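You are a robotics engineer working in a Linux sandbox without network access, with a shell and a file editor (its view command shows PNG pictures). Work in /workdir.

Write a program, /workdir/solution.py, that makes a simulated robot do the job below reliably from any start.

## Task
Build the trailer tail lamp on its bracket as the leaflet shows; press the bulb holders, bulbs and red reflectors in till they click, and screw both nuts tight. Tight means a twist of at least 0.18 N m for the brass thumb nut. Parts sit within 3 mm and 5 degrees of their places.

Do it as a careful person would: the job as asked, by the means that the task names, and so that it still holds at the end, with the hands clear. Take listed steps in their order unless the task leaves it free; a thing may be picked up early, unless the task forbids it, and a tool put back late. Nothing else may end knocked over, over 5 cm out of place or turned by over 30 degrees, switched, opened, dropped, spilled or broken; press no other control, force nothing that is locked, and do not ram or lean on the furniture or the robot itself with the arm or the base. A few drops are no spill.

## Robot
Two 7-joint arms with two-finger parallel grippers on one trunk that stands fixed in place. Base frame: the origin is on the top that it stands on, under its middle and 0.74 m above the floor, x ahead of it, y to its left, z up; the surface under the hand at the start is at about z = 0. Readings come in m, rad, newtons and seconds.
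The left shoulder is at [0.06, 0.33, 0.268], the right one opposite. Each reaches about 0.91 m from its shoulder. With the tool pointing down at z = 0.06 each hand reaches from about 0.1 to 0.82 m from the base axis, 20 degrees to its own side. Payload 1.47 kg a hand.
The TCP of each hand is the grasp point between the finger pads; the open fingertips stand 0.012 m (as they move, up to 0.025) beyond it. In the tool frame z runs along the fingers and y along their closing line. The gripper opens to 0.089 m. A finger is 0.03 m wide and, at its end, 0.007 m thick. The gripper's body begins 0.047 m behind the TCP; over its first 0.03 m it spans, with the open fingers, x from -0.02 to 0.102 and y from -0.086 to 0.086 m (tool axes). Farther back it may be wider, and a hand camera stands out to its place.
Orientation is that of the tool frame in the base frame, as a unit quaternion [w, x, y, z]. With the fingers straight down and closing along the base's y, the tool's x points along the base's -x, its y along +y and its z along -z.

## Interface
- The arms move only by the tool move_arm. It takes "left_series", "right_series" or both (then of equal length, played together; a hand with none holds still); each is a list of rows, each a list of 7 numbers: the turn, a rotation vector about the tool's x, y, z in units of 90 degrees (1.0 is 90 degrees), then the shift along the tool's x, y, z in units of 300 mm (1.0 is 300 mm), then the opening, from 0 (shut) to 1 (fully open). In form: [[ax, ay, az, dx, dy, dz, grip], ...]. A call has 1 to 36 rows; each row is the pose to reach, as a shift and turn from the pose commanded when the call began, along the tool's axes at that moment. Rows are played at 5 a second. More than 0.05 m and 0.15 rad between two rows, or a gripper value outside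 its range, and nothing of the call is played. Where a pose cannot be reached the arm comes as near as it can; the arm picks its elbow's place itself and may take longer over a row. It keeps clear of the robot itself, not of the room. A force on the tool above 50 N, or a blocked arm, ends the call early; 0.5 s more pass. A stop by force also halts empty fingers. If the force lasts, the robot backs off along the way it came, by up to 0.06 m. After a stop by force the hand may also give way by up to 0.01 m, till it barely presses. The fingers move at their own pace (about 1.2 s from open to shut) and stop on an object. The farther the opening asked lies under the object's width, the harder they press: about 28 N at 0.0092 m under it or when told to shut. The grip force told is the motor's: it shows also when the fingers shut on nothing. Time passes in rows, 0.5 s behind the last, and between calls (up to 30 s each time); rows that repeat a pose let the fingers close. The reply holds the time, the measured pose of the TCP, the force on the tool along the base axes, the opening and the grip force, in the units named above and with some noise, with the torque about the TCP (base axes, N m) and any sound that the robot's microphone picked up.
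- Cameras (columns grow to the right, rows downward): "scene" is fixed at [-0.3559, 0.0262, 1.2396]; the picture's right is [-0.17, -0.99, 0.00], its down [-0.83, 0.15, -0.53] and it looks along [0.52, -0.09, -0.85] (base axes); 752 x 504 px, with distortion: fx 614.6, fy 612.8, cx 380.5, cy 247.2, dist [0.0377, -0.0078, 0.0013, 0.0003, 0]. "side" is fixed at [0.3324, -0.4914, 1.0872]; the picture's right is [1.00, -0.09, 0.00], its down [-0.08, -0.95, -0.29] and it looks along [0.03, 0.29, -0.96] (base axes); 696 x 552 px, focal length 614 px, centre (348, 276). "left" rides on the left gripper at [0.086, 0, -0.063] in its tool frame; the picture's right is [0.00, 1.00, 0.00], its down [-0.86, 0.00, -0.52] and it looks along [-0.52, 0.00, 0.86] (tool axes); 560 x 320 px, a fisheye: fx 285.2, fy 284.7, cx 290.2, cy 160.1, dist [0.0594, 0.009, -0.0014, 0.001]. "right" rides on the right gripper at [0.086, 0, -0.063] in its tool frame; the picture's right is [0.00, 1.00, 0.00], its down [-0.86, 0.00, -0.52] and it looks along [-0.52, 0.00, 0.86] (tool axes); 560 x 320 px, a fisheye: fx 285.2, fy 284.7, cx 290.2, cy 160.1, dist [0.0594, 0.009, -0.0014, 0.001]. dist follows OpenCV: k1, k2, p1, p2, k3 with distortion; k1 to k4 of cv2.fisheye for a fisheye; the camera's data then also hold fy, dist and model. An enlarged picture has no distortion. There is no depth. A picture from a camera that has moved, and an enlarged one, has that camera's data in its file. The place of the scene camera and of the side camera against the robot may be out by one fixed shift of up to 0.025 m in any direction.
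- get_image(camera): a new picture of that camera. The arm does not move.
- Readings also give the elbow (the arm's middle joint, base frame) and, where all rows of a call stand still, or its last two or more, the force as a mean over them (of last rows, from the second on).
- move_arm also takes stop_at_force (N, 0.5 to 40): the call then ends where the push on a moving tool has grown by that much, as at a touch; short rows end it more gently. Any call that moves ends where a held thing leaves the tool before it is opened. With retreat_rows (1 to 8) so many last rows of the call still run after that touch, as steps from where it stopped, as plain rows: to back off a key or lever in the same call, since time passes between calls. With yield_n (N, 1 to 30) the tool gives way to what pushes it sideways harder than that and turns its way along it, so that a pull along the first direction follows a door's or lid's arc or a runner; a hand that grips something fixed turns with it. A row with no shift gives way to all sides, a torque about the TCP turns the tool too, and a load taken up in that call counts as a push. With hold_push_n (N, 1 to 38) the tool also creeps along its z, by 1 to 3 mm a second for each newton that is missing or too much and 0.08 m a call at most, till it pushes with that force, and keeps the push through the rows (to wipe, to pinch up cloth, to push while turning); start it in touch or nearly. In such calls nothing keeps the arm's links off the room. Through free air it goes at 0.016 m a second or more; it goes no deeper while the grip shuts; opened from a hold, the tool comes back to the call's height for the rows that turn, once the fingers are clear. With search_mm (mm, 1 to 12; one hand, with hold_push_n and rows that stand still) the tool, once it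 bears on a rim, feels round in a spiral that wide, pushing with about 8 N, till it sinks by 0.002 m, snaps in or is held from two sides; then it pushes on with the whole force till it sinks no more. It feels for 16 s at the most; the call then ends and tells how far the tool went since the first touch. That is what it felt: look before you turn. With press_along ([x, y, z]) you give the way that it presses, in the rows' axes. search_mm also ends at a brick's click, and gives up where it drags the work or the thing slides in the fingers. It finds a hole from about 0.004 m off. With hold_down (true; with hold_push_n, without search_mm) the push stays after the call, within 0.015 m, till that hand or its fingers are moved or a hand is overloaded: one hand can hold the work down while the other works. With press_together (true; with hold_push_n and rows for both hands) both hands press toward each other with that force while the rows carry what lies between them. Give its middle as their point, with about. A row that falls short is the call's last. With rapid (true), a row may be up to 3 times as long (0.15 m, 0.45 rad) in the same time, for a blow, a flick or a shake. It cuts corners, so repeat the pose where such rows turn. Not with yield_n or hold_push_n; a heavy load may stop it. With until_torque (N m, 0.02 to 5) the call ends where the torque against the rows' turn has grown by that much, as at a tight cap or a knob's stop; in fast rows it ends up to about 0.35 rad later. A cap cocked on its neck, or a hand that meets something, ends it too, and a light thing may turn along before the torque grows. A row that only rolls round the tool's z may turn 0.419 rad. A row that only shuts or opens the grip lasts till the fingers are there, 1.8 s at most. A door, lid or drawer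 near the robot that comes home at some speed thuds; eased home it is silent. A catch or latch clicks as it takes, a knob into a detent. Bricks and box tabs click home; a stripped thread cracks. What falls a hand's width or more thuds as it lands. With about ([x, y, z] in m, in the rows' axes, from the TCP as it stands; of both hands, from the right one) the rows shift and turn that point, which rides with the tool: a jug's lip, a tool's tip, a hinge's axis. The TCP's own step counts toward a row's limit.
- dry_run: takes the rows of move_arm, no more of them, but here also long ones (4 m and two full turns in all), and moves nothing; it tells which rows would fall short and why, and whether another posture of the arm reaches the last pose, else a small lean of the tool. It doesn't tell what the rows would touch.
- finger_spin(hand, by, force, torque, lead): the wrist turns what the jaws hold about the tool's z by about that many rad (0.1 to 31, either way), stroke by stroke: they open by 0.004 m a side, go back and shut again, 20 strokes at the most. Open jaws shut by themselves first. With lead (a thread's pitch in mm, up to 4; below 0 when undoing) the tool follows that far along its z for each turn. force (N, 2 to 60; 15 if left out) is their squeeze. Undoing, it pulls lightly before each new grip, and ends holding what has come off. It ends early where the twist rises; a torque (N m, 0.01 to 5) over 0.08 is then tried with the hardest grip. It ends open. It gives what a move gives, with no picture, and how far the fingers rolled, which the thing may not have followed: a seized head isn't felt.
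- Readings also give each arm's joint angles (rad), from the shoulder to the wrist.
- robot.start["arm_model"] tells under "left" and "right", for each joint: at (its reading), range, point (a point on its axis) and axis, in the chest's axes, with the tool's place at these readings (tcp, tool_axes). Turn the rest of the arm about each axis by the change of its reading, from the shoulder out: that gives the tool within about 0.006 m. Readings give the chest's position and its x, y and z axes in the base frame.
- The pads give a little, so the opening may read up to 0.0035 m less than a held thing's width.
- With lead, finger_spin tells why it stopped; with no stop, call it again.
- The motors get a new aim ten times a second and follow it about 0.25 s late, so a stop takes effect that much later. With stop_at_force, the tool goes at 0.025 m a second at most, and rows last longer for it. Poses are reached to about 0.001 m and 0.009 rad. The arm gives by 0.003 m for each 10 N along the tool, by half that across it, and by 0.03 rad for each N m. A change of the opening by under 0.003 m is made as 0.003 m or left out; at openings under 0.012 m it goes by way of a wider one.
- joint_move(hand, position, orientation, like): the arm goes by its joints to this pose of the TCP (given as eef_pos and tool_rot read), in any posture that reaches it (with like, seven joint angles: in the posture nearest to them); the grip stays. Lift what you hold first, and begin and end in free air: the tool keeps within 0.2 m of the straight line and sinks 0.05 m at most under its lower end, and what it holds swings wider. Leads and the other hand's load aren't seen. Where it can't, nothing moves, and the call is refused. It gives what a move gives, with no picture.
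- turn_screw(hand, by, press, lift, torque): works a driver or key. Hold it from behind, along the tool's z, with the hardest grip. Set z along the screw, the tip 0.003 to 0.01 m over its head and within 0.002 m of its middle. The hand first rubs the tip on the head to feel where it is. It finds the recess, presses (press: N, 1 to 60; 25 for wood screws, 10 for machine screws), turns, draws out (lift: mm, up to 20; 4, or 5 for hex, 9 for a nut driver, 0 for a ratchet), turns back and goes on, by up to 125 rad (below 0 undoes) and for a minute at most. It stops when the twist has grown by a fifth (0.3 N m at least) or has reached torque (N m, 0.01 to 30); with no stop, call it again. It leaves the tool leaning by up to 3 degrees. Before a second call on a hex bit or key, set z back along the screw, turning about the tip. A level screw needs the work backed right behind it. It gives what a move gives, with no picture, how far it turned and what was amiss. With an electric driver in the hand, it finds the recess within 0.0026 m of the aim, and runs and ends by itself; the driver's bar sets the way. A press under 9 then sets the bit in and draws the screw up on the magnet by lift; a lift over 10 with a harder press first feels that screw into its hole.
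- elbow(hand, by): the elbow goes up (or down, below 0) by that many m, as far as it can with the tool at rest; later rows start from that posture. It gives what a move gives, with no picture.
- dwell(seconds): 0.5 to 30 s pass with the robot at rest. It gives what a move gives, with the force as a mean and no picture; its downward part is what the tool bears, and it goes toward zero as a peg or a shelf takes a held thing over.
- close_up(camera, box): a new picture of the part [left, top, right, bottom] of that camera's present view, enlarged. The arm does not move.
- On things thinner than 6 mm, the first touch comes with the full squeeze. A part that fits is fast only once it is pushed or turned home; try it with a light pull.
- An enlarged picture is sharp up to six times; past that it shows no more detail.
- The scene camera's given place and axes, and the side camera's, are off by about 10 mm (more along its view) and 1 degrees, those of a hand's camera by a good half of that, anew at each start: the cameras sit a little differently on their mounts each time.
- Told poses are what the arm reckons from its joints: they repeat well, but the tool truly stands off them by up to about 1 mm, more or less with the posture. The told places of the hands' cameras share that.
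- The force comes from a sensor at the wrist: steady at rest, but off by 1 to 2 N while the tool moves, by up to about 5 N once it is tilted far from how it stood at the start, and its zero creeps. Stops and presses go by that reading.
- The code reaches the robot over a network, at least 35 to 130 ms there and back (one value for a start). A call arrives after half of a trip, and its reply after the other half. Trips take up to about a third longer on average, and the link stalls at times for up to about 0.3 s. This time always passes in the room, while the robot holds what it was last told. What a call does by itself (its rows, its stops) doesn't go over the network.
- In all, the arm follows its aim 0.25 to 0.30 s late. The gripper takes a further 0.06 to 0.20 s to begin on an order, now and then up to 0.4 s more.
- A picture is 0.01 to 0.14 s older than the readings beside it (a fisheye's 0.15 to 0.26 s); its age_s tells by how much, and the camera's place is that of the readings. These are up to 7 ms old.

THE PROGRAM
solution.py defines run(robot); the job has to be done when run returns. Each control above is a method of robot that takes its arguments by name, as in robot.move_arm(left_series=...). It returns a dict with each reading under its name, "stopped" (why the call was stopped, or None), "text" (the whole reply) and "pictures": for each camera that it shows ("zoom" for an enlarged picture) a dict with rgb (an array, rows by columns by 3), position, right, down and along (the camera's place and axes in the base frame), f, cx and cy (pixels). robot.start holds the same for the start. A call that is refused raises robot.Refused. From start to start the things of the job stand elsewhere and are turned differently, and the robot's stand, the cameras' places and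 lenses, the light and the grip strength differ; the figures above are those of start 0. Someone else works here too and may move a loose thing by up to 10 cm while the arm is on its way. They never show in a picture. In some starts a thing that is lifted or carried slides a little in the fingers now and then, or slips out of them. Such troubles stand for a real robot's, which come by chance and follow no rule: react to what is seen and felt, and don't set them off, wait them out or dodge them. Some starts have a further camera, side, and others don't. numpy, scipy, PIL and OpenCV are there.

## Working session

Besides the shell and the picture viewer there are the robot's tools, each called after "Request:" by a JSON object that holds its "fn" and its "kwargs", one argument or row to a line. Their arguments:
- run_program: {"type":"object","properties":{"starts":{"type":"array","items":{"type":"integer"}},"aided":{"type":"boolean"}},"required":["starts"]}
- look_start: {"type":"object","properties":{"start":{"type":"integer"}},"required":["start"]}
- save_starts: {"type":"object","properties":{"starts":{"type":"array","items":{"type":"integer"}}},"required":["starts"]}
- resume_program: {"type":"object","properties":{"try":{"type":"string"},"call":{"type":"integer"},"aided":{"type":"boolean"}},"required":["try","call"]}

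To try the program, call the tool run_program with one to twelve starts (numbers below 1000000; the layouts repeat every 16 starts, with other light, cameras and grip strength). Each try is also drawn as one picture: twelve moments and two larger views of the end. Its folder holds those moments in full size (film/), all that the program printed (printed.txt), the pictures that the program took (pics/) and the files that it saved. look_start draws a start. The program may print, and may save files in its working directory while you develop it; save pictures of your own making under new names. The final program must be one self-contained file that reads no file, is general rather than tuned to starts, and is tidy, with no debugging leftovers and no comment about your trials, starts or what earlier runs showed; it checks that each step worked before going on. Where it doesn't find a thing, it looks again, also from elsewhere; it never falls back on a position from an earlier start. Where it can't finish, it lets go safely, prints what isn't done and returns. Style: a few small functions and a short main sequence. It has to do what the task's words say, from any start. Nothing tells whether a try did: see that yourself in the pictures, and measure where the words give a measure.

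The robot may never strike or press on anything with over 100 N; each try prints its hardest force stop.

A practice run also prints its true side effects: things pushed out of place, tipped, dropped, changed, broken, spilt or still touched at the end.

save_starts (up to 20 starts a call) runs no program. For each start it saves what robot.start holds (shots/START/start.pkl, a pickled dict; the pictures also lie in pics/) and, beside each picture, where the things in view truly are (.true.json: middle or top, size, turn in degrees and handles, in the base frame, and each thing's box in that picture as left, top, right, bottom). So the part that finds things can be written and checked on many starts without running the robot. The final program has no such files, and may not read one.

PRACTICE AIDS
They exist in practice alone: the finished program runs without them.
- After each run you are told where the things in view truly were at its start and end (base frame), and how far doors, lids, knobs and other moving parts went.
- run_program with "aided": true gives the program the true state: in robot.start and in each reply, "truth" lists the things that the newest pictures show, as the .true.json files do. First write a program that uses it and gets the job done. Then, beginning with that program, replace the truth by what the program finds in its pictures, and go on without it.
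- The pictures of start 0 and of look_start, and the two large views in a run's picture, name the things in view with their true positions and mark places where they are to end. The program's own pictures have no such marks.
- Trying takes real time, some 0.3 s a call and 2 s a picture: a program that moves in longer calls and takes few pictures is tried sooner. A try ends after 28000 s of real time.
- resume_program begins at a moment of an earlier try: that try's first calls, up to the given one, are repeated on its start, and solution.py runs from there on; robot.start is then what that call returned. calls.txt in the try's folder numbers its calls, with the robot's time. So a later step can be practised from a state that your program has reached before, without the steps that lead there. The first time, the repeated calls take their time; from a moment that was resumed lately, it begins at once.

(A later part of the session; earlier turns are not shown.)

```bash
cd /workdir; cat src/40_looking.py src/50_shapes.py src/60_seeing.py
```

```text
# ---------------------------------------------------------------- taking pictures

COLOURS = {  # ranges of hue, of saturation, of brightness against the table's and against that nearby
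    "red": ((-20, 14), (0.38, 2)), "orange": ((18, 41), (0.5, 2)), "brass": ((39, 62), (0.3, 2)), "blue": ((195, 235), (0.22, 2)),
    "wood": ((22, 46), (0.22, 0.66)), "plain": (None, (-1, 0.35)), "dark": (None, (-1, 0.35), (-1, 0.82)),
    "pale": (None, (-1, 0.25), (0.88, 9)), "white": (None, (-1, 0.28), (0.9, 9), (1.06, 9))}
TONES = ((-60, 300, 6), (0, 1, 0.12), (0, 2.5, 0.15), (0, 2.5, 0.1))  # the scales of these four, and how softly a range ends
CAMERA = Pose(np.array([0.086, 0.0, -0.063]), turn([0.0, -0.543, 0.0]) @ turn([0.0, 0.0, np.pi / 2]))


class View:
    """An enlarged picture from a hand's camera, round a point and some angle to each side of it."""

    def __init__(self, arm, point, angle):
        cell, lens = arm.cell, arm.cell.robot.start["pictures"][arm.name]
        x, y, z = (arm.pose @ CAMERA).inverse() @ point
        off = np.arctan2(np.hypot(x, y), z)
        middle = [lens["cx"], lens["cy"]] + lens["f"] * off * (1 + lens["dist"][0] * off ** 2) * unit(np.array([x, y]))
        size, half = np.array(lens["rgb"].shape[1::-1]), lens["f"] * angle * np.array([1.0, 0.6])
        middle = np.clip(middle, half, size - half)
        cell.call("dwell", seconds=0.5)
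        picture = cell.call("close_up", camera=arm.name, box=np.r_[middle - half, middle + half].astype(int).tolist())["pictures"]["zoom"]
        self.arm, self.point, self.rgb, self.f = arm, point, np.asarray(picture["rgb"], np.uint8), picture["f"]
        self.centre = np.array([picture["cx"], picture["cy"]]) - 0.5
        axes = np.array([picture["right"], picture["down"], picture["along"]]).T
        self.told, self.tool = Pose(np.array(picture["position"]), Rotation.from_matrix(axes).as_matrix()), arm.pose
        self.balls = np.concatenate([a.chain.balls(a.joints[None], hand_balls(a.opening)[a is arm:])[0] for a in cell.arms])
        self.develop()

    def develop(self):
        """Take out the colour cast, and scale the picture so that its grain has a slope of about one."""
        smooth = cv2.GaussianBlur(np.float32(self.rgb), (0, 0), 0.9)
        some = smooth[::4, ::4].reshape(-1, 3)
        grey = some[(np.ptp(some, axis=1) < 0.22 * some.max(1)) & (some.max(1) > 70)]
        smooth = smooth / np.median(grey if len(grey) > 100 else some + 1, 0)
        hue, saturation, brightness = cv2.split(cv2.cvtColor(smooth, cv2.COLOR_RGB2HSV))
        self.scale = self.f / np.linalg.norm(self.point - self.camera.p)
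        coarse = cv2.resize(np.uint8(np.clip(brightness * 100, 1, 255)), None, None, *[min(1.0, 200 / self.scale)] * 2, cv2.INTER_AREA)
        nearby = cv2.resize(np.float32(cv2.medianBlur(coarse, 17)), hue.shape[::-1]) / 100
        tones = (hue + 60) % 360 - 60, saturation, brightness, brightness / nearby
        self.tones = [np.uint8(np.clip((tone - low) / (high - low), 0, 1) * 255 + 0.5) for tone, (low, high, _) in zip(tones, TONES)]
        self.image = smooth / np.float32(0.004 + 2.5 * np.median(np.linalg.norm(np.gradient(smooth[::3], axis=1), axis=2)))

    @lru_cache(4)
    def colour(self, name):
        """For each pixel, how far it is of a colour (0 to 1). A mirror has none, but is "busy" with edges."""
        if name == "busy":
            return np.minimum(self.busy * np.float32(4 / 255), 1) * self.colour("plain")
        within = [cv2.LUT(tone, np.float32(np.clip(0.5 + (np.ptp(span) / 2 - np.abs(np.linspace(low, high, 256) - np.mean(span))) / soft, 0, 1)))
                  for tone, span, (low, high, soft) in zip(self.tones, COLOURS[name], TONES) if span]
        return np.min(within, 0)

    @cached_property
    def busy(self):
        return cv2.GaussianBlur(np.uint8(255) * (np.abs(self.grain(1.0)) > 0.4), (0, 0), 0.005 * self.scale)

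    @lru_cache(3)
    def grain(self, blur):
        """For each pixel, the doubled direction across the edges near it, as a complex number of size 0 to 1."""
        gx, gy = np.gradient(self.image, axis=(1, 0))
        xx, yy, xy = (cv2.GaussianBlur(np.einsum("ijk,ijk->ij", a, b), (0, 0), blur) for a, b in ((gx, gx), (gy, gy), (gx, gy)))
        return np.pad(((xx - yy + 2j * xy) / (xx + yy + 1.0))[1:-1, 1:-1], 1)

    @property
    def camera(self):
        return self.told @ self.arm.camera_error

    def pixels(self, points):
        local = self.camera.inverse() @ points
        return local[..., :2] / np.maximum(local[..., 2:], 1e-3) * self.f + self.centre

    def look_up(self, image, points, offsets=np.zeros((1, 3))):
        """The values of an image at each point plus each offset."""
        camera = self.camera
        x, y, z = np.float32(camera.inverse() @ points).T[:, :, None] + np.float32(offsets @ camera.R).T[:, None]
        scale, (cx, cy) = np.float32(self.f) / np.maximum(z, 1e-3), np.float32(self.centre + 0.5)
        height, width = image.shape
        return image.take(np.int32(np.clip(y * scale + cy, 0, height - 1)) * width + np.int32(np.clip(x * scale + cx, 0, width - 1)))

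    def rays(self, pixels):
        return np.c_[(pixels - self.centre) / self.f, np.ones(len(pixels))] @ self.camera.R.T

    def sees(self, points, blocks=(), margin=0.0):
        """Which points are in the picture and hidden neither by the robot nor by the blocks."""
        pixels, eye = self.pixels(points), self.camera.p
        seen = ((pixels > 2) & (pixels < np.array(self.rgb.shape[1::-1]) - 3)).all(1)
        seen[seen] = ~balls_hide(self.balls + [0, 0, 0, margin / 3], eye, points[seen])
        for b in [*self.arm.cell.own, *blocks]:
            seen[seen] = ~b.hides(eye, points[seen], margin)
        return seen


def viewpoints(arm, point, distance, slant, yaws):
    """Clear postures from which the arm's camera sees a point, each with a cost."""
    sight = CAMERA.R @ unit(np.array([0.0, -0.12, 1.0]))
    tools = [downward([0, 0, 0], yaw, lean) for yaw in yaws for lean in (-0.35, 0.0, 0.3, 0.6, 0.9, 1.2)]
    tools = [t.shifted(point - t @ (CAMERA.p + sight * distance)) for t in tools]
    q, k = arm.postures(tools, (0.0, 0.7, -0.7))
    if not len(q):
        return []
    carried, blocks = arm.carried(), arm.cell.own + arm.cell.blocks()
    clear = (arm.clearance(q, carried) > ON_THE_WAY + [0.01, 0.01, 0.01]).all(1)
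    found = []
    for posture, tool, balls in zip(q[clear], np.array(tools)[k[clear]], arm.chain.balls(q, carried[1:])[clear]):
        eye, spots = tool @ CAMERA.p, point + np.r_[level(around(4)) * 0.02, [UP * 0]] + UP * 0.045
        hidden = np.any([balls_hide(balls, eye, spots)] + [b.hides(eye, spots) for b in blocks], 0).mean()
        cost = 3 * hidden + 2 * abs(np.arccos(unit(eye - point)[2]) - slant) + 0.7 * arm.resting
        found.append((cost + 0.1 * arm.distance(posture[None])[0] + 0.7 * arm.awkwardness(posture[None])[0], arm, posture))
    return found


def look_at(arms, point, distance, angle, slant=0.3, yaws=around(12), whim=0.0):
    """Take a picture of a point from some distance; with a whim, from a less obvious side."""
    found = [f for arm in arms for f in viewpoints(arm, point, distance, slant, yaws)]
    found.sort(key=lambda f: f[0] + whim * f[1].cell.random.random())
    for _, arm, posture in found[:4]:
        if arm.travel(posture, tries=1):
            return View(arm, point, angle)
    return None


# ---------------------------------------------------------------- what the things look like (sizes in mm)

MM = 0.001


def ring(radius, z, x=0.0, y=0.0, sides=48):
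    return (level(np.linspace(0, 2 * np.pi, sides + 1)) * radius + [x, y, z]) * MM


def oblong(xs, ys, z):
    return np.array([[xs[i], ys[j], z] for i, j in ((0, 0), (1, 0), (1, 1), (0, 1), (0, 0))]) * MM


def dots(line, step):
    """Evenly spaced points on a line of straight legs, each with the line's direction: (n, 6)."""
    legs = np.diff(line, axis=0)
    ends = np.cumsum(np.linalg.norm(legs, axis=1))
    count = max(int(ends[-1] / step), min(len(legs) * 3, 14))
    at = (np.arange(count) + 0.5) * ends[-1] / count
    k = np.searchsorted(ends, at)
    return np.c_[line[k + 1] - unit(legs[k]) * (ends[k] - at)[:, None], unit(legs[k])]


class Shape:
    """A thing in its own frame, put together from turned bodies, boxes, holes, lines and spots of colour."""

    def __init__(self, step):
        self.step, self.bodies, self.solids, self.holes, self.paint = step * MM, [], [], [], {}
        self.marks, self.skin = np.zeros((0, 6)), np.zeros((0, 3))

    def lines(self, *lines):
        self.marks = np.vstack([self.marks] + [dots(line, self.step) for line in lines])
        return self

    def turned(self, *profile, x=0.0, y=0.0, outline=True):
        """A convex body round an upright axis, from its profile of (radius, height) pairs."""
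        self.bodies += [np.vstack([ring(r, z, x, y)[1:] for r, z in profile])] * outline
        self.skin = np.vstack([self.skin] + [ring(r, z, x, y, 8)[1:] for r, z in (profile[0], max(profile), profile[-1])])
        self.solids += [post(np.array([x, y, z0]) * MM, min(r0, r1) * MM, (z1 - z0) * MM) for (r0, z0), (r1, z1) in zip(profile, profile[1:])]
        return self

    def box(self, xs, ys, zs, edges=True, frame=upright([0, 0, 0])):
        rims = [frame @ oblong(xs, ys, z) for z in zs]
        self.solids.append(block(frame, *np.array([xs, ys, zs]) * MM))
        self.skin = np.vstack([self.skin] + [np.r_[rim[1:], dots(rim, 0.025)[:, :3]] for rim in rims])
        return self.lines(*rims[zs[1] - zs[0] < 5:]) if edges else self

    def hole(self, radius, top, bottom, x=0.0, y=0.0, narrows_to=None):
        self.holes.append((np.array([x, y, top]) * MM, radius * MM, dots(ring(narrows_to or radius, bottom, x, y), self.step)))
        return self.lines(ring(radius, top, x, y))

    def painted(self, colour, *spots):
        self.paint[colour] = np.vstack(spots)
        return self

    def edges(self, eye):
        """The edges that show from an eye point: points on them and their directions."""
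        found = [self.marks]
        for cloud in self.bodies:
            sight = unit(cloud.mean(0) - eye)
            flat = (cloud - eye) @ np.linalg.svd(sight[None])[2][1:].T / ((cloud - eye) @ sight)[:, None]
            hull = cv2.convexHull(np.float32(flat), returnPoints=False)[:, 0]
            found.append(dots(cloud[np.r_[hull, hull[0]]], self.step))
        exits = [f[:, :3] for f in found]
        for middle, radius, far_rim in self.holes:
            mouth = eye + (far_rim[:, :3] - eye) * ((middle[2] - eye[2]) / (far_rim[:, 2:3] - eye[2]))
            inside = (np.linalg.norm(mouth - middle, axis=1) < radius - 0.0005) & (eye[2] > middle[2])
            found.append(far_rim[inside])
            exits.append(mouth[inside])
        found, exits = np.vstack(found), np.vstack(exits)
        end_on = np.abs((unit(found[:, :3] - eye) * found[:, 3:]).sum(1)) > 0.85
        found = found[~np.any([end_on] + [solid.hides(eye, exits, -0.0001) for solid in self.solids], 0)]
        return found[:, :3], found[:, 3:]

    def spots(self, eye):
        """Its spots by colour, less those that a body of its main colour hides from an eye point."""
        (colour, main), *others = self.paint.items()
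        bodies = [solid for solid in self.solids if solid.distance(main).min() < -0.001]
        shown = {name: spots[sum(body.hides(eye, spots) for body in bodies) + np.zeros(len(spots)) == 0] for name, spots in others}
        return {colour: main, **{name: spots for name, spots in shown.items() if len(spots)}}

    @cached_property
    def middle(self):
        return (self.skin.min(0) + self.skin.max(0)) / 2

    def blocks(self, pose):
        return [Block(pose @ solid.pose, solid.half, solid.radius) for solid in self.solids]

    def balls(self, pose):
        return np.c_[pose @ self.skin, np.full(len(self.skin), 0.002)]


SOCKETS, STUDS, PEG_LINE, PLATE_TOP = (-62, 0, 62), (-120, 120), -66, 4


def bracket_shape():
    shape = Shape(5).box((-160, 160), (-93.3, 47), (0, PLATE_TOP)).box((-140, 140), (-30, 30), (PLATE_TOP, 14))
    for x in SOCKETS:
        shape.hole(9.5, 14, PLATE_TOP, x).lines(oblong((x - 20, x + 20), (-52, -40), PLATE_TOP))
    for x in STUDS:
        shape.turned((4, 14), (4, 69), (3, 70), x=x).lines(ring(3, 70, x))
        shape.turned((8, PLATE_TOP), (8, 10), (7, 11), x=x, y=PEG_LINE)
    shape.painted("dark", *[oblong((-x, x), (-18, 18), 14)[1:] for x in (31, 100)])
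    shape.painted("pale", oblong((-95, 95), (-84, 39), PLATE_TOP)[1:], oblong((-150, 150), (-84, 0), PLATE_TOP)[1:])
    return shape.painted("orange", ring(2, PLATE_TOP, -62, -46, 2)).painted("red", ring(2, PLATE_TOP, 0, -46, 2))


def strip_shape(colour, height, window, stud_hole):
    shape = Shape(5).box((-140, 140), (-30, 30), (0, height))
    for x, radius in [(x, window) for x in SOCKETS] + [(x, stud_hole) for x in STUDS]:
        shape.hole(radius, height, 0, x)
    return shape.painted(colour, *[oblong((-x, x), (-20, 20), height)[1:] for x in (31, 93, 130)])


def holder_shape(colour):
    shape = Shape(2).turned((8, 0), (8, 11.3)).turned((12, 11.3), (12, 27.5), (11.5, 28)).hole(7.8, 28, 16.2)
    return shape.painted(colour, ring(9.8, 27, sides=8), ring(9, 18, sides=4))


def cup_shape():
    shape = Shape(3).turned((25.5, 0), (25.5, 26), outline=False).lines(ring(25.6, 26)).hole(23.2, 26, 2.8, narrows_to=12.4)
    return shape.painted("busy", ring(23, 26, sides=8))


def lens_shape(colour):
    shape = Shape(3.5).turned((21, 0), (21, 7)).turned((25.5, 7), (25.5, 8.6))
    shape.turned((21.7, 8.6), (21.7, 26.3), (18.4, 32.8), (12.4, 37), (4, 38))
    return shape.painted(colour, ring(17, 26, sides=8), ring(8, 30, sides=3))


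def bulb_shape(colour):
    shape = Shape(2).turned((6.5, 0), (7.2, 1.5), (7.2, 17), outline=False)
    shape.turned((9.4, 17), (9.4, 37.7), (8.6, 40), (5.6, 42.3), (2, 43))
    shape.lines(ring(6.9, 1), *[ring(9.5, z) for z in (17, 22, 24.7, 29, 31.7)])
    shape.painted(colour, *[np.array([[-6, y, z] for y in (-4, 0, 4)]) * MM for z in (19.5, 35, 38)])
    return shape.painted("plain", ring(3, 7, sides=4))


def washer_shape():
    return Shape(2).turned((11, 0), (11, 3)).hole(4.4, 3, 0).painted("white", ring(7.8, 3, sides=10))


def nut_shape():
    shape = Shape(2).turned((8, 0), (8, 5)).turned((12.8, 5), (12.8, 18)).lines(ring(4.2, 0), ring(12.8, 5), ring(12.8, 18))
    return shape.hole(4.2, 18, 0).painted("brass", ring(9.5, 15, sides=10))


def reflector_shape():
    shape = Shape(3).turned((20, 0), (20, 12), (17, 13.6), (4, 14.2)).lines(ring(20, 9.8))
    return shape.painted("red", ring(14, 13.6, sides=8), ring(6, 14, sides=3))


def rack_shape():
    shape = Shape(4).box((-50, 50), (-20, 70), (0, 6)).box((-50, 50), (30, 66), (6, 18))
    for x in (-35, 0, 35):
        shape.lines(ring(8.5, 18, x, 48))
    return shape.painted("wood", oblong((-43, 43), (-13, 20), 6)[1:], oblong((-18, 18), (37, 60), 18)[1:], oblong((0, 0), (-12, 12), 6)[1:3])


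def rest_shape():
    shape = Shape(4).box((-83, 83), (-9, 9), (0, 4)).box((-94, -83), (-22, 22), (0, 12)).box((83, 94), (-22, 22), (0, 12))
    return shape.painted("wood", oblong((-60, 60), (-3, 3), 4)[1:], oblong((-88, 88), (-15, 15), 10)[1:], np.zeros((1, 3)))


def leaflet_shape():
    sheet = Pose(UP * 0.003, turn([np.pi / 3, 0, 0]))
    shape = Shape(8).box((-212, 212), (0, 301), (-2, 0), frame=sheet).box((-212, 212), (0, 160), (0, 3), edges=False)
    shape.lines(*[sheet @ oblong((-x, x), (95, y), 0) for x, y in ((203, 183), (101.5, 271))], sheet @ oblong((0, 101.5), (7, 95), 0))
    shape.painted("dark", sheet @ (np.array([[52, 140, 0], [52, 55, 0], [150, 61, 0], [-152, 225, 0], [-150, 50, 0]]) * MM))
    return shape.painted("pale", *[sheet @ oblong((-x, x), (14, y), 0)[1:] for x, y in ((195, 110), (95, 195), (10, 103))])


def tape_shape():
    return Shape(5).turned((55, 0), (55, 48)).lines(ring(55, 48), ring(39, 48)).painted("red", ring(47, 48, sides=12))


def can_shape():
    return Shape(5).turned((53, 0), (53, 125)).lines(ring(53, 125)).painted("busy", ring(48, 125, sides=12))


class Grip:
    """How wide a part is along a frame's y, between which heights, and how low the fingers may reach at its seat."""

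    def __init__(self, width, band, lowest, frame=upright([0, 0, 0])):
        self.width, self.band, self.lowest, self.frame = width * MM, np.array(band) * MM, lowest * MM, frame


@dataclass(eq=False)
class Kind:
    """A sort of thing: its shape, the turns that make it look different, how it is gripped and how it is laid out."""
    name: str
    shape: Shape
    yaws: tuple = (0.0,)
    grip: Grip = None
    stance: Pose = field(default_factory=lambda: upright([0, 0, 0]))
    spare_grip: Grip = None

    @property
    def round(self):
        return all(solid.radius for solid in self.shape.solids)

    @property
    def flat(self):
        width, _, height = np.ptp(self.shape.skin, axis=0)
        return height < 0.2 * width

    def alike(self, pose, count):
        """The poses in which it would look the same and have the same side down; so many for a round thing."""
        return [pose.spun(a) for a in around(1 if lies(pose) else count if self.round else 2)]

    def turned(self, pose, by):
        """A pose turned about the thing's middle, in its own axes."""
        return pose @ Pose(self.shape.middle, turn(by)) @ Pose(-self.shape.middle)

    def resting(self, tilt):
        """Its pose on the bench when it is tipped over by an angle."""
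        pose = Pose(np.zeros(3), turn([0, tilt, 0]))
        return pose.shifted(-(pose @ self.shape.middle) * [1, 1, 0] - UP * (pose @ self.shape.skin)[:, 2].min())


LAMP_COLOURS = ("orange", "red", "white")
LYING = Pose(np.array([-21.5, 0, 9.5]) * MM, turn([0, np.pi / 2, 0]))
BY_ITS_ENDS = Grip(43, (-6, 6), 0, Pose(UP * 0.0215, turn([np.pi / 2, 0, 0])))
BRACKET = Kind("bracket", bracket_shape(), around(120))
LEAFLET = Kind("leaflet", leaflet_shape(), around(90))
RACK = Kind("rack", rack_shape(), around(48))
REST = Kind("gasket's rest", rest_shape(), around(72)[:36])
TAPE = Kind("tape", tape_shape())
CAN = Kind("can", can_shape())
GASKET = Kind("gasket", strip_shape("blue", 4, 13, 5), around(120)[:60], Grip(60, (0, 4), -3), upright([0, 0, 0.012]))
COVER = Kind("cover", strip_shape("dark", 34, 23, 5), around(120)[:60], Grip(60, (0, 34), 12))
HOLDERS = [Kind(f"{c} holder", holder_shape(c), grip=Grip(24, (10, 28), 16)) for c in LAMP_COLOURS]
BULBS = [Kind(f"{c} bulb", bulb_shape(c), around(24), Grip(19, (17, 38), 26.5), LYING, BY_ITS_ENDS) for c in LAMP_COLOURS]
LENSES = [Kind(f"{c} lens", lens_shape(c), grip=Grip(43, (10, 28), 12)) for c in LAMP_COLOURS]
CUP = Kind("cup", cup_shape(), grip=Grip(51, (0, 26), 10))
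WASHER = Kind("washer", washer_shape(), grip=Grip(22, (0, 3), -2.5), stance=upright([0, 0, 0.018]))
NUT = Kind("nut", nut_shape(), grip=Grip(26, (5, 18), 6))
REFLECTOR = Kind("reflector", reflector_shape(), grip=Grip(40, (0, 12), 1.4))


# ---------------------------------------------------------------- finding shapes in pictures

def sample(image, pixels):
    pixels = np.float32(pixels)
    return cv2.remap(image, pixels[..., 0], pixels[..., 1], cv2.INTER_LINEAR, borderMode=cv2.BORDER_REPLICATE)


def match_edges(view, shape, pose, reach, blocks):
    """The picture's edge next to each visible edge point of the shape, up to some metres off.

    Gives the points, the normal of the plane through the eye and that edge, and how clear the edge is (0 to 1).
    """
    eye = view.camera.p
    points, directions = shape.edges(pose.inverse() @ eye)
    points, directions = pose @ points, directions @ pose.R.T
    seen = view.sees(points, blocks, 0.001)
    points, directions = points[seen], directions[seen]
    if not len(points):
        return points, points, np.zeros(0), 0.0
    at = view.pixels(points)
    along = unit(view.pixels(points + 1e-4 * directions) - at)
    across = along[:, ::-1] * [1, -1]
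    span = np.maximum(reach * view.f / np.linalg.norm(points - eye, axis=1), 1.2)
    steps = np.linspace(-1.2, 1.2, 2 * int(min(span.max(), 20)) + 9)
    spots = at[:, None] + (span[:, None] * steps)[..., None] * across[:, None]
    slope, stray = (np.linalg.norm(sample(view.image, spots + way) - sample(view.image, spots - way), axis=2) / 2
                    for way in (across[:, None], along[:, None]))
    clear = np.clip((slope ** 2 - 4 * stray ** 2) / (slope ** 2 + 1.0), 0.0, 1.0)
    a, b, c = slope[:, :-2], slope[:, 1:-1], slope[:, 2:]
    clear = clear[:, 1:-1] * ((b >= a) & (b > c))
    best = np.arange(len(at)), np.argmax(clear * b ** 0.3 * np.exp(-steps[1:-1] ** 2), 1)
    shift = steps[1:-1][best[1]] + (steps[1] - steps[0]) * np.clip(0.5 * (a - c)[best] / np.minimum((a - 2 * b + c)[best], -1e-9), -1, 1)
    found = at + (span * shift)[:, None] * across
    return points, unit(np.cross(view.rays(found), view.rays(found + along))), clear[best], seen.mean()


def fit(views, shape, pose, spread, reaches, blocks=(), axes=np.eye(3)):
    """Move a shape till its edges lie on those in the views. The spread tells how far it may be off: shifts and turns along the axes."""
    start, change, stiffness = pose, np.zeros(6), np.diag(np.array(spread) ** -2.0)
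    for reach in reaches:
        terms = []
        for view in views:
            points, normals, clear, _ = match_edges(view, shape, pose, reach, blocks)
            sight = points - view.camera.p
            terms.append((np.c_[normals @ axes, np.cross(points - pose.p, normals) @ axes], (sight * normals).sum(1),
                          clear * min(1.0, 60 / (len(clear) + 1)), 0.25 * np.maximum(reach, 1.5 * np.linalg.norm(sight, axis=1) / view.f)))
        rows, misses, weights, noises = (np.concatenate(x) for x in zip(*terms))
        step = np.zeros(6)
        for width in (4.0, 2.0, 1.5, 1.0, 1.0):
            w = weights / (noises ** 2 + ((misses + rows @ step) / width) ** 2)
            step = -np.linalg.solve((rows.T * w) @ rows + stiffness, (rows.T * w) @ misses + stiffness @ change)
        change += step
        pose = start.nudged(np.r_[axes @ change[:3], axes @ change[3:]])
    return pose


def likeness(view, shape, pose, blocks=()):
    """How well the picture shows the shape in this pose (0 to 1), and what share of it is in sight."""
    _, _, clear, share = match_edges(view, shape, pose, 0.2 * shape.step, blocks)
    colours = [1.0]
    for colour, spots in shape.spots(pose.inverse() @ view.camera.p).items():
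        spots = (pose @ spots)[view.sees(pose @ spots, blocks)]
        colours.append(view.look_up(view.colour(colour), spots).mean() if len(spots) else 0.5)
    return (clear.mean() * min(1.0, 0.25 + min(colours)) if share else 0.0), share


def coloured_rays(view, colour, size, stride):
    """Rays down to where the picture shows a colour, and edges within some distance; each falls by one."""
    wide = int(size * view.scale) + 1
    patch = cv2.dilate(view.colour(colour), np.ones((2 * stride + 1,) * 2)) > 0.5
    patch &= cv2.blur(np.abs(view.grain(1.0)), (wide, wide)) > 0.12
    rays = view.rays(np.argwhere(patch[::stride, ::stride])[:, ::-1] * stride)
    rays = rays[unit(rays)[:, 2] < -0.45]
    return rays / -rays[:, 2:]


def guesses(view, shape, stance, yaws, blocks, count, within, floors=()):
    """Rough poses for a thing that rests in a stance on the bench or on a floor: where its colours and edges suit the picture."""
    (colour, main), eye = next(iter(shape.paint.items())), view.camera.p
    size, stride = np.ptp(shape.skin, axis=0).max(), max(1, round(0.9 * shape.step * view.scale))
    anchor = main[np.argmin(np.linalg.norm(main - main.mean(0), axis=1))]
    rays, fall = coloured_rays(view, colour, min(2 * size, 0.11), stride), eye[2] - (stance @ anchor)[2]
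    spots = eye + rays * fall
    for floor in sorted(floors, key=lambda b: b.top):
        higher = eye + rays * (fall - max(0.0, floor.top - (stance @ shape.skin)[:, 2].min()))
        spots = np.where(floor.under(higher)[:, None], higher, spots)
    spots = spots[within.distance(spots) < 0]
    spots, found, chosen = spots[view.sees(spots, blocks)], [], []
    for yaw in yaws:
        pose = upright([0, 0, 0], yaw) @ stance
        pose, good, paint = pose.shifted(-(pose @ anchor)), spots, np.ones(len(spots))
        for name, places in shape.spots(pose.inverse() @ UP).items():
            paint = np.minimum(paint, view.look_up(view.colour(name), good, pose @ places).mean(1))
            good, paint = good[paint > 0.45], paint[paint > 0.45]
        tiles = np.floor(good[:, :2] / (size + 0.04)) @ [1, 1000]
        for tile in np.unique(tiles):
            here, middle = good[tiles == tile], good[tiles == tile].mean(0)
            points, directions = (x[::1 + len(x) // 70] @ pose.R.T for x in shape.edges(pose.shifted(middle).inverse() @ eye))
            along = unit(np.subtract(*view.pixels(points + pose.p + middle + [1e-4 * directions, 0 * directions]))) @ [1, -1j]
            edges = (view.look_up(view.grain(0.5 * stride), here, points + pose.p) @ np.complex64(-along ** 2)).real / (len(points) + 1)
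            score = edges * np.minimum(1.0, 0.25 + paint[tiles == tile])
            for _ in range(2):
                k = np.argmax(score)
                found.append((score[k], pose.shifted(here[k])))
                score[np.linalg.norm(here - here[k], axis=1) < min(0.6 * size, 0.02)] = 0.0
    for score, pose in sorted(found, key=lambda f: -f[0]):
        if score > 0.25 and len(chosen) < count and all(np.abs(pose @ shape.skin - p @ shape.skin).max() > 3 * shape.step for p in chosen):
            chosen.append(pose)
    return chosen
```

```bash
cd /workdir; cat src/70_world.py src/80_planning.py
```

```text
# ---------------------------------------------------------------- knowing where everything is

SURE, HUNCH = 0.55, 0.3  # the likeness from which a thing counts as seen, or as worth a closer look
FURNITURE = [GASKET, COVER, RACK, TAPE, CAN]
SMALL_PARTS = [*HOLDERS, *BULBS, *LENSES, CUP, CUP, CUP, NUT, NUT, REFLECTOR, REFLECTOR]


@dataclass(eq=False)
class Part:
    """One thing on the bench. It has no pose while it is in a hand or not found."""
    kind: Kind
    pose: Pose = None
    last_seen: np.ndarray = None
    seat: Pose = None
    handled: bool = False
    fast: bool = False
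    fitted: bool = False

    def __str__(self):
        return self.kind.name

    @property
    def middle(self):
        return self.pose @ self.kind.shape.middle

    def lose(self):
        self.last_seen, self.pose = self.middle if self.pose else self.last_seen, None

    def stances(self):
        """The ways in which it may rest, each with the turns to try. Once handled, it may have fallen over."""
        kind = self.kind
        if not self.handled:
            return [(kind.stance, kind.yaws)]
        if kind.flat:
            return [(kind.stance, kind.yaws), (kind.resting(0), kind.yaws)]
        return [(kind.resting(0), (0,)), (kind.resting(np.pi / 2), around(24)), (kind.resting(np.pi), (0,))]


def first(cell, kind):
    return next(part for part in cell.parts if part.kind is kind)


def bench(cell):
    return block(cell.lamp, (-0.66, 0.66), (-0.42, 0.42), (-1, 1))


def squared(kind, pose):
    """The pose with a slight tilt taken out; a round thing that lies is rolled till its y is level."""
    axis = pose.R[:, 2]
    if np.sin(pose.tilt) < 0.05:
        return Pose(pose.p, turn(np.cross(axis, UP * np.sign(axis[2]))) @ pose.R)
    side = unit(np.cross(UP, axis))
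    return Pose(pose.p, np.array([np.cross(side, axis), side, axis]).T) if kind.round and lies(pose) else pose


def ground_under(blocks, point):
    """The height of the highest of the blocks that lies under a point, or else of the bench."""
    return max([0.0, *[b.top for b in blocks if b.under(point) and b.top < point[2]]])


def grounded(cell, part, pose):
    """The pose set right down on what is under the part, or on its stand, where it is nearly there."""
    low, stand = ((p @ part.kind.shape.skin)[:, 2].min() for p in (pose, part.kind.stance))
    ground = ground_under(cell.blocks([part]), pose @ part.kind.shape.middle + UP * 0.003)
    return next((pose.shifted(UP * (z - low)) for z in (max(stand, ground), ground) if abs(z - low) < 0.005), pose)


def examine(views, kind, pose, blocks, aside=0.01, height=0.001, tilt=0.005):
    """Fit a thing from a pose that may be off by so much. Gives how well the views show it there, and its pose."""
    shape, standing = kind.shape, np.sin(pose.tilt) < 0.05
    spread = [aside, aside, height, *[tilt if standing else 0.06] * 2, 1e-4 if standing and kind.round else 20 * aside]
    pose = fit(views, shape, pose, spread, shape.step * np.array([1.5, 1.2, 0.8, 0.5, 0.3, 0.2]), blocks)
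    each = [fit([view], shape, pose, [0.001] * 3 + [0.003] * 3, [0.001, 0.0005], blocks) for view in views] if views[1:] else [pose]
    scores, shares = np.array([likeness(view, shape, own, blocks) for view, own in zip(views, each)]).T
    weights = (shares / [np.linalg.norm(view.camera.p - pose.p) for view in views]) ** 2 + 1e-9
    return np.average(scores, weights=weights) * min(1.0, shares.max() / 0.6), squared(kind, pose)


def recognise(cell, views, kinds, within):
    """Give places to the missing things of some kinds, the clearest first; doubtful ones are kept as hunches."""
    blocks, found, checked = cell.blocks(), [], []
    missing = [part for part in cell.parts if part.kind in kinds and not part.pose and all(arm.load is not part for arm in cell.arms)]
    for view, part in itertools.product(views, {(part.kind, part.handled): part for part in missing}.values()):
        floors = [b for b in blocks if part.handled and not b.radius]
        poses = [pose for stance, yaws in part.stances() for pose in guesses(view, part.kind.shape, stance, yaws, blocks, 4, within, floors)]
        found += [(*examine([view], part.kind, pose, blocks), part.kind, view) for pose in filter(None, [*poses, part.seat])]
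    for score, pose, kind, view in sorted(found, key=lambda f: -f[0]):
        if score > HUNCH and all(k is not kind or np.linalg.norm(p.p - pose.p) > 2 * kind.shape.step for _, p, k in checked):
            near = [v for v in views if v is view or np.linalg.norm(v.camera.p - pose.p) < 0.55]
            checked.append((*examine(near, kind, pose, blocks), kind))
    for score, pose, kind in sorted(checked, key=lambda f: -f[0]):
        part, middle = next((part for part in missing if part.kind is kind and not part.pose), None), pose @ kind.shape.middle
        seated = part and part.seat and np.linalg.norm(pose.p - part.seat.p) < 0.006
        if seated or part and within.distance(middle) < 0 < gap(np.r_[middle, 0.001][None], cell.own + cell.blocks()):
            if score > SURE + 0.08 * bool(seated):
                part.pose = pose
            elif score > HUNCH:
                cell.hunches.append((score, kind, middle))


def take_stock(cell, views):
    """Find what is missing in the views: large things first, as they hide the small ones."""
    recognise(cell, views, [LEAFLET], block(cell.lamp, (-0.4, 0.4), (0.1, 0.42), (0, 0.3)))
    recognise(cell, views, FURNITURE, bench(cell))
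    rack, rest, gasket = (first(cell, kind) for kind in (RACK, REST, GASKET))
    if gasket.pose and not gasket.handled and not rest.pose:
        rest.pose = gasket.pose @ GASKET.stance.inverse()
    views = [view for view in views if np.linalg.norm(view.camera.p - view.point) < 0.6]
    if rack.pose:
        recognise(cell, views, [WASHER], block(rack.pose, (-0.045, 0.045), (-0.02, 0.02), (0, 0.03)))
    recognise(cell, views, SMALL_PARTS + [part.kind for part in cell.parts if part.handled], bench(cell))
    if first(cell, LEAFLET).pose:
        cell.keep_out.pop("leaflet", None)
    if all(first(cell, kind).pose for kind in (TAPE, CAN)):
        cell.keep_out.pop("unseen", None)


def update(cell, view):
    """Forget the places of loose things that a view shows to be gone, and find what is missing in it."""
    for part in cell.parts:
        if part.pose and not part.fitted and (part.kind.grip or part.kind is REST):
            blocks = cell.blocks([part])
            if view.sees(part.pose @ part.kind.shape.skin, blocks).mean() > 0.8 and examine([view], part.kind, part.pose, blocks)[0] < HUNCH:
                part.lose()
                part.handled = True
    take_stock(cell, [view])


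def places_to_look(cell, part):
    """Where to look for a part, from how far and how widely: at hunches, where it was last seen, and all over."""
    points = cell.lamp @ grid((-0.54, 0.54), (-0.3, 0.3), 0.18)
    start = cell.lamp.p if part.last_seen is None else part.last_seen * [1, 1, 0]
    points = [start] * 2 + sorted(points[points[:, 0] > -0.2], key=lambda point: np.linalg.norm(point - start))
    size = np.ptp(part.kind.shape.skin, axis=0).max()
    for point in points * 2:
        for _ in range(3):
            hunches = [h for h in cell.hunches if h[1] is part.kind and gap(np.r_[h[2], 0][None], cell.blocks()) > 0]
            if hunches:
                place = max(hunches, key=lambda h: h[0])[2]
                yield place * [1, 1, 0], 0.22 + 0.6 * size, 0.25 + size
                cell.hunches = [h for h in cell.hunches if h[1] is not part.kind or np.linalg.norm(h[2] - place) > 0.03]
        yield point, 0.3 + 0.4 * size, 0.55


def look_for(cell, part):
    """Take new pictures, from changing sides, till a missing part shows."""
    for count, (point, distance, angle) in enumerate(places_to_look(cell, part)):
        if part.pose:
            return
        view = look_at(cell.arms, point, distance, angle, whim=min(2.0, 0.7 * count))
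        if view:
            update(cell, view)
    if not part.pose:
        raise Stuck(f"the {part} is nowhere to be seen")


def bracket_in(view, yaws, within):
    """How well a view shows the bracket and in what pose, with a camera that may sit askew on the hand."""
    shape, reaches = BRACKET.shape, np.array([8, 8, 5, 3, 2, 1, 0.6]) * MM
    poses = [fit([view], shape, guess, [0.02, 0.02, 0.01, 0.02, 0.02, 0.05], reaches) for guess in guesses(view, shape, BRACKET.stance, yaws, (), 3, within)]
    return max([(np.prod(likeness(view, shape, pose)), pose) for pose in poses], key=lambda f: f[0], default=(0.0, None))


def find_bracket(cell):
    """Look over the bench from high up, with either arm and in several directions, till the bracket shows."""
    cell.keep_out = {"unseen": block(upright([0, 0, 0]), (-2, 2), (-2, 2), (0, 0.27))}
    arms, views = sorted(cell.arms, key=lambda arm: abs(arm.pose.p[1])), []
    for arm in arms:
        arm.rest, arm.camera_error = None, Pose(np.zeros(3))
    for inward, lean in ((0.45, 0.6), (0.2, 0.75), (0.6, 0.35), (0.0, 0.5)):
        for arm in arms + arms[:1]:
            bearing = -inward * np.sign(arm.chain.shoulder[1])
            lookout = downward(arm.chain.shoulder * [1, 1, 0] + level(bearing) * 0.27 + UP * 0.44, bearing, lean)
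            for posture in arm.postures([lookout], (0.0,))[0]:
                if np.linalg.norm(arm.pose.p - lookout.p) > 0.02:
                    arm.travel(posture, tries=3)
        views += [View(arm, arm.pose @ CAMERA @ [0, -0.05, 1], 0.75) for arm in arms]
        score, pose = max((bracket_in(view, BRACKET.yaws, post([0, 0, -1], 0.9, 2)) for view in views[-2:]), key=lambda f: f[0])
        if score > SURE:
            return upright(pose.p * [1, 1, 0], pose.yaw), views
    raise Trouble("the bracket is nowhere to be seen")


def calibrate(arm, views, lamp):
    """Work out from pictures of the bracket how the camera sits on the hand; gives the bracket's pose, or None."""
    points, sightings = BRACKET.shape.skin, []
    for view in views:
        if view.arm is arm and view.sees(lamp @ points).mean() > 0.6:
            score, pose = bracket_in(view, lamp.yaw + np.array([-0.04, 0.0, 0.04]), post(lamp.p - UP, 0.09, 2))
            if score > 0.8 * SURE:
                shown = points[view.sees(pose @ points)]
                sightings.append((view, shown, view.pixels(pose @ shown)))

    def misses(x):
        arm.camera_error, pose = Pose(x[3:6], turn(x[6:])), upright([x[0], x[1], 0], x[2])
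        return np.concatenate([x[3:] * 20] + [(view.pixels(pose @ shown) - seen).ravel() for view, shown, seen in sightings])

    sides = np.array([unit(view.tool.R[:2, 0]) for view, _, _ in sightings])
    if len(sides) < 3 or (sides @ sides.T).min() > 0.3:
        return None
    x = least_squares(misses, np.r_[lamp.p[:2], lamp.yaw, np.zeros(6)], loss="soft_l1", x_scale=0.01).x
    return upright([x[0], x[1], 0], x[2]) if np.median(np.abs(misses(x))) < 1.5 else None


def look_round(arm, lamp, offset):
    """Pictures of the bracket from three sides."""
    sides = around(3)[:, None] + offset + [-0.6, -0.2, 0.2, 0.6]
    return list(filter(None, [look_at([arm], lamp @ [0, -0.02, 0], 0.3, 0.55, 0.45, yaws) for yaws in sides]))


def lookout_points(cell):
    """Points on the bench whose surroundings together cover it."""
    points = [[u, v if abs(u) > 0.3 else min(v, 0.1), 0] for u in (-0.45, -0.16, 0.16, 0.45) for v in (-0.32, -0.05, 0.22)]
    return [point for point in cell.lamp @ points if point[0] > -0.2]


def survey(cell):
    """Find the bracket, calibrate both cameras on it, and find everything else."""
    lamp, views = find_bracket(cell)
    cell.lamp = lamp
    cell.parts = [Part(BRACKET, lamp)] + [Part(kind) for kind in [LEAFLET, REST, *FURNITURE, *SMALL_PARTS, WASHER, WASHER]]
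    cell.keep_out = {"wall": block(lamp, (-2, 2), (0.39, 1), (0, 2)), "unseen": block(lamp, (-2, 2), (-2, 2), (0, 0.13)),
                     "leaflet": block(lamp, (-0.3, 0.3), (0.17, 0.4), (0, 0.29))}
    for arm in cell.arms:
        arm.choose_rest()
    found = []
    for arm in cell.arms:
        points = [point for point in lookout_points(cell) if (point[1] > 0) == (arm.name == "left")]
        views += look_round(arm, lamp, 0.0) + list(filter(None, [look_at([arm], point, 0.42, 0.55, 0.35) for point in points]))
        found.append(calibrate(arm, views, lamp) or calibrate(arm, views + look_round(arm, lamp, 1.0), lamp))
        if not found[-1]:
            raise Trouble(f"the {arm.name} camera does not agree with itself on the bracket")
    left, right = found
    cell.lamp = cell.parts[0].pose = upright((left.p + right.p) * [0.5, 0.5, 0], heading(left.R[:, 0] + right.R[:, 0]))
    take_stock(cell, views)
    for part in cell.parts:
        if part.kind is not REST:
            look_for(cell, part)


# ---------------------------------------------------------------- choosing how to move a part

HOVER = 0.07


def slant(tool):
    return np.pi - tool.tilt


def backed(tool, way):
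    """A tool pose drawn back along the fingers."""
    return raised(tool, way) if slant(tool) < 0.1 else tool.shifted(-way * tool.R[:, 2])


def floor_under(kind, pose):
    """The part's pose above the lowest level that the fingertips may reach beside it."""
    heights = (pose @ kind.shape.skin)[:, 2]
    margin = min(0.002, np.ptp(heights) / 10)
    return pose.shifted(-UP * max(margin, heights.min() + min(kind.grip.lowest, margin)))


def holds(grip, floors):
    """Tool poses in a part's frame that grip it well and keep the fingertips above the floors, each with a cost."""
    line, length = np.linspace(*grip.band, 24)[:, None] * UP, np.ptp(grip.band)
    offsets = grid((-0.012, 0.012), (-0.015, 0.028), 0.0005)[:, [0, 2, 1]]
    for lean in around(32)[:17]:
        axes = downward([0, 0, 0], 0, lean).R
        tips = line.mean(0) + offsets @ axes.T
        corners = tips[:, None] + oblong((-15, 15), np.array([-1, 1]) * (grip.width / MM / 2 + 12), 0)[1:] @ axes.T
        clear = np.all([(floor @ grip.frame @ corners)[..., 2].min(1) > -1e-6 for floor in floors], 0)
        across, _, ahead = np.moveaxis((line - tips[:, None]) @ axes, -1, 0)
        covered = length * ((np.abs(across) < 0.013) & (ahead < -0.0005)).mean(1) * clear
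        merit = covered + clear * (0.05 * offsets[:, 2] - 0.1 * np.abs(offsets[:, 0]))
        best = np.argmax(merit)
        for k in {best, *[np.argmax(merit - 9 * np.abs(offsets[:, 0] - x)) for x in (-0.009, 0.0, 0.009)]}:
            if covered[k] > min(0.004, 0.33 * length):
                hold = grip.frame @ Pose(tips[k] - tip_reach(grip.width) * axes[:, 2], axes)
                cost = max(0.0, 1 - covered[k] / min(length, 0.012)) + 20 * abs(offsets[k, 0]) + 0.8 * (k != best)
                yield from [(cost, hold), (cost, hold.spun(np.pi))]


def reach(arm, tools, back, openings, but):
    """At which of the tool poses an arm can work, coming from back(tool): numbers, costs, and postures back there."""
    hand = np.concatenate([hand_balls(opening) for opening in openings])
    hand[hand[:, 3] > 0.01, 3] += 0.004
    q, numbers = arm.postures(tools)
    deep, least, backs = q, np.ones((len(q), 3)), [back(tool).p - tool.p for tool in tools]
    for share in (0.0, 0.1, 0.4, 1.0):
        if not len(q):
            break
        q, true = arm.chain.solve([tools[k].shifted(share * backs[k]) for k in numbers], q)
        room = arm.clearance(q, hand, but)
        true &= (room > [0.0003, 0.001, -0.0005]).all(1) & (np.abs(q - deep).max(1) < 1.0)
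        q, deep, numbers, least = q[true], deep[true], numbers[true], np.minimum(least, room if share else 1.0)[true]
    tight = np.clip(1 - least[:, :2] / [0.007, 0.02], 0, 1) ** 2 @ [1.5, 1.0]
    return numbers, tight + np.maximum(arm.awkwardness(deep), arm.awkwardness(q)), q


@dataclass
class Taking:
    """One way for an arm to take a part: the tool in the part's frame as the fingers close (grab), and after (hold)."""
    cost: float
    arm: Arm
    part: Part
    grab: Pose
    hold: Pose
    width: float
    opening: float

    @cached_property
    def approaches(self):
        """The poses of the part that the arm can take it in, with costs and the postures to come from."""
        sources = self.part.kind.alike(self.part.pose, 24)
        tools = [source @ self.grab for source in sources]
        numbers, costs, postures = reach(self.arm, tools, lambda tool: backed(tool, HOVER), (self.opening, self.width), [self.part])
        return [sources[k] for k in numbers], costs, postures


@dataclass
class Plan(Taking):
    """One pick and place: the part's poses at both ends, and the arm's postures above them."""
    source: Pose
    target: Pose
    above_source: np.ndarray
    above_target: np.ndarray


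def grips(part):
    """Grips for a part, each with a cost. One that lies may be taken aslant, as the fingers turn it straight."""
    kind = part.kind
    yield 0.0, kind.grip, np.zeros(3)
    if kind.round and lies(part.pose):
        for skew, roll in ((0, 0.2), (0, -0.2), (0.2, 0), (-0.2, 0), (0.35, 0), (-0.35, 0), (0.5, 0), (-0.5, 0)):
            yield 0.5 + 3 * abs(roll) + 12 * skew ** 2, kind.grip, np.array([skew, 0, roll])
        if kind.spare_grip:
            yield 1.5, kind.spare_grip, np.zeros(3)


def takings(cell, part, stance, floor, steepest, whim):
    """The ways to take a part so that it can be put down in a stance, the best first."""
    shape, found = part.kind.shape, []
    for extra, grip, twist in grips(part):
        aslant = part.kind.turned(Pose(np.zeros(3)), twist)
        pose, room = part.pose @ aslant, grip.width + 0.8 * np.ptp(shape.skin[:, 2]) * abs(twist[0])
        for cost, hold in holds(grip, [floor_under(part.kind, pose), floor]):
            slants = slant(pose @ hold), slant(stance @ hold)
            if slants[0] < 1.25 and slants[1] < steepest:
                cost += extra + slants[0] ** 2 + (1.25 * slants[1] / steepest) ** 2
                found += [Taking(cost + narrow + 0.3 * arm.resting + whim * cell.random.random(), arm, part, aslant @ hold, hold, grip.width, room + play)
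                          for narrow, play in ((0.0, 0.018), (0.7, 0.009)) for arm in cell.arms]
    return sorted(found, key=lambda taking: taking.cost)


def plan_move(ways, targets, extra, rise, whim):
    """The best way to bring a part to one of the target poses, or None."""
    best = None
    for way in ways:
        if best and way.cost > best.cost - 0.25:
            break
        (sources, taking, start), arm, random = way.approaches, way.arm, way.arm.cell.random
        if sources:
            tools = [target @ way.hold for target in targets]
            k, placing, end = reach(arm, tools, lambda tool: raised(tool, rise), (way.width + 0.009,), [way.part])
            total = way.cost + taking[:, None] + placing + extra[k] + 0.06 * np.linalg.norm((start[:, None] - end) * JOINT_WEIGHTS, axis=2)
            total += whim * random.random((len(sources), 1)) + whim * random.random(len(k))
            if len(k) and (not best or total.min() < best.cost):
                a, b = np.unravel_index(np.argmin(total), total.shape)
                best = Plan(total[a, b], arm, way.part, way.grab, way.hold, way.width, way.opening, sources[a], targets[k[b]], start[a], end[b])
    return best


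def plan_fitting(cell, part, step, whim):
    """A move straight to the part's seat, or None."""
    targets = part.kind.alike(step.seat(cell.lamp).shifted(UP * step.play), 48)
    ways = takings(cell, part, targets[0], upright([0, 0, -part.kind.grip.lowest]), 0.62, whim)
    return plan_move(ways, targets, np.zeros(len(targets)), max(step.entry + 0.025, 0.055), whim)


def free_spots(cell, part, seat):
    """Open places on the bench, near the part and easy for an arm that can also work at the seat; with costs."""
    spots = cell.lamp @ grid((-0.58, 0.58), (-0.33, 0.33), 0.02)
    size = np.ptp(part.kind.shape.skin, axis=0).max() / 2
    room = gap(np.c_[spots, np.full(len(spots), size)][:, None], [*cell.own, *cell.blocks([part]), *cell.keep_out.values()])
    reaches = [np.linalg.norm(np.r_[[seat.p], spots][:, :2] - arm.chain.shoulder[:2], axis=1) for arm in cell.arms]
    awkward = np.maximum(np.abs(np.array(reaches) - 0.46) - 0.17, 0)
    cost = 8 * (awkward[:, 1:] + awkward[:, :1]).min(0) + 20 * np.maximum(0, 0.06 - room) + 100 * (room < 0.012)
    cost += 10 * np.maximum(0, 0.2 - spots[:, 0]) + 1.5 * np.linalg.norm(spots - (part.middle if part.pose else seat.p), axis=1) + np.linalg.norm(spots - seat.p, axis=1)
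    for _ in range(24):
        k = np.argmin(cost)
        if cost[k] < 100:
            yield spots[k], cost[k]
        cost[np.linalg.norm(spots - spots[k], axis=1) < 0.07] = np.inf


def hard_to_raise(cell, pose):
    """A cost for a lying part whose top points where a leaning hand would have little room or reach."""
    wrist = pose.p + 0.2 * (pose.R[:, 2] + UP)
    off = min(abs(np.hypot(*(wrist - arm.chain.shoulder)[:2]) - 0.44) for arm in cell.arms)
    return 8 * max(0.0, off - 0.08) + 30 * (0.1 - gap(np.r_[wrist, 0.05][None], cell.own + cell.blocks()))


def plan_relay(cell, part, step, whim, tilt=0.0):
    """A move to an open place, or None. The part is to stand where it can be fitted from, or to lie where it can be raised."""
    spots, stance = list(free_spots(cell, part, step.seat(cell.lamp))), part.kind.resting(tilt)
    ways = takings(cell, part, stance, floor_under(part.kind, stance), 1.25, whim)
    for group in [spots[k:k + 4] for k in range(0, len(spots), 4)]:
        targets = [upright(spot, yaw) @ stance for spot, _ in group for yaw in around(12)]
        costs = np.repeat([cost for _, cost in group], 12) + [hard_to_raise(cell, target) if tilt else 0.0 for target in targets]
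        plan = plan_move(ways, targets, costs, 0.06, whim)
        if plan:
            here, part.pose = part.pose, plan.target
            onward, part.pose = (plan_relay if tilt else plan_fitting)(cell, part, step, 0.0), here
            if onward:
                return plan
    return None


def plan_next(cell, part, step, whim):
    """The next move for a part, and whether it leads to the seat."""
    direct = plan_fitting(cell, part, step, whim)
    plan = direct or plan_relay(cell, part, step, whim) or not part.kind.flat and plan_relay(cell, part, step, whim, np.pi / 2)
    if not plan:
        raise Stuck(f"no arm can take the {part} from where it lies")
    return plan, plan is direct
```

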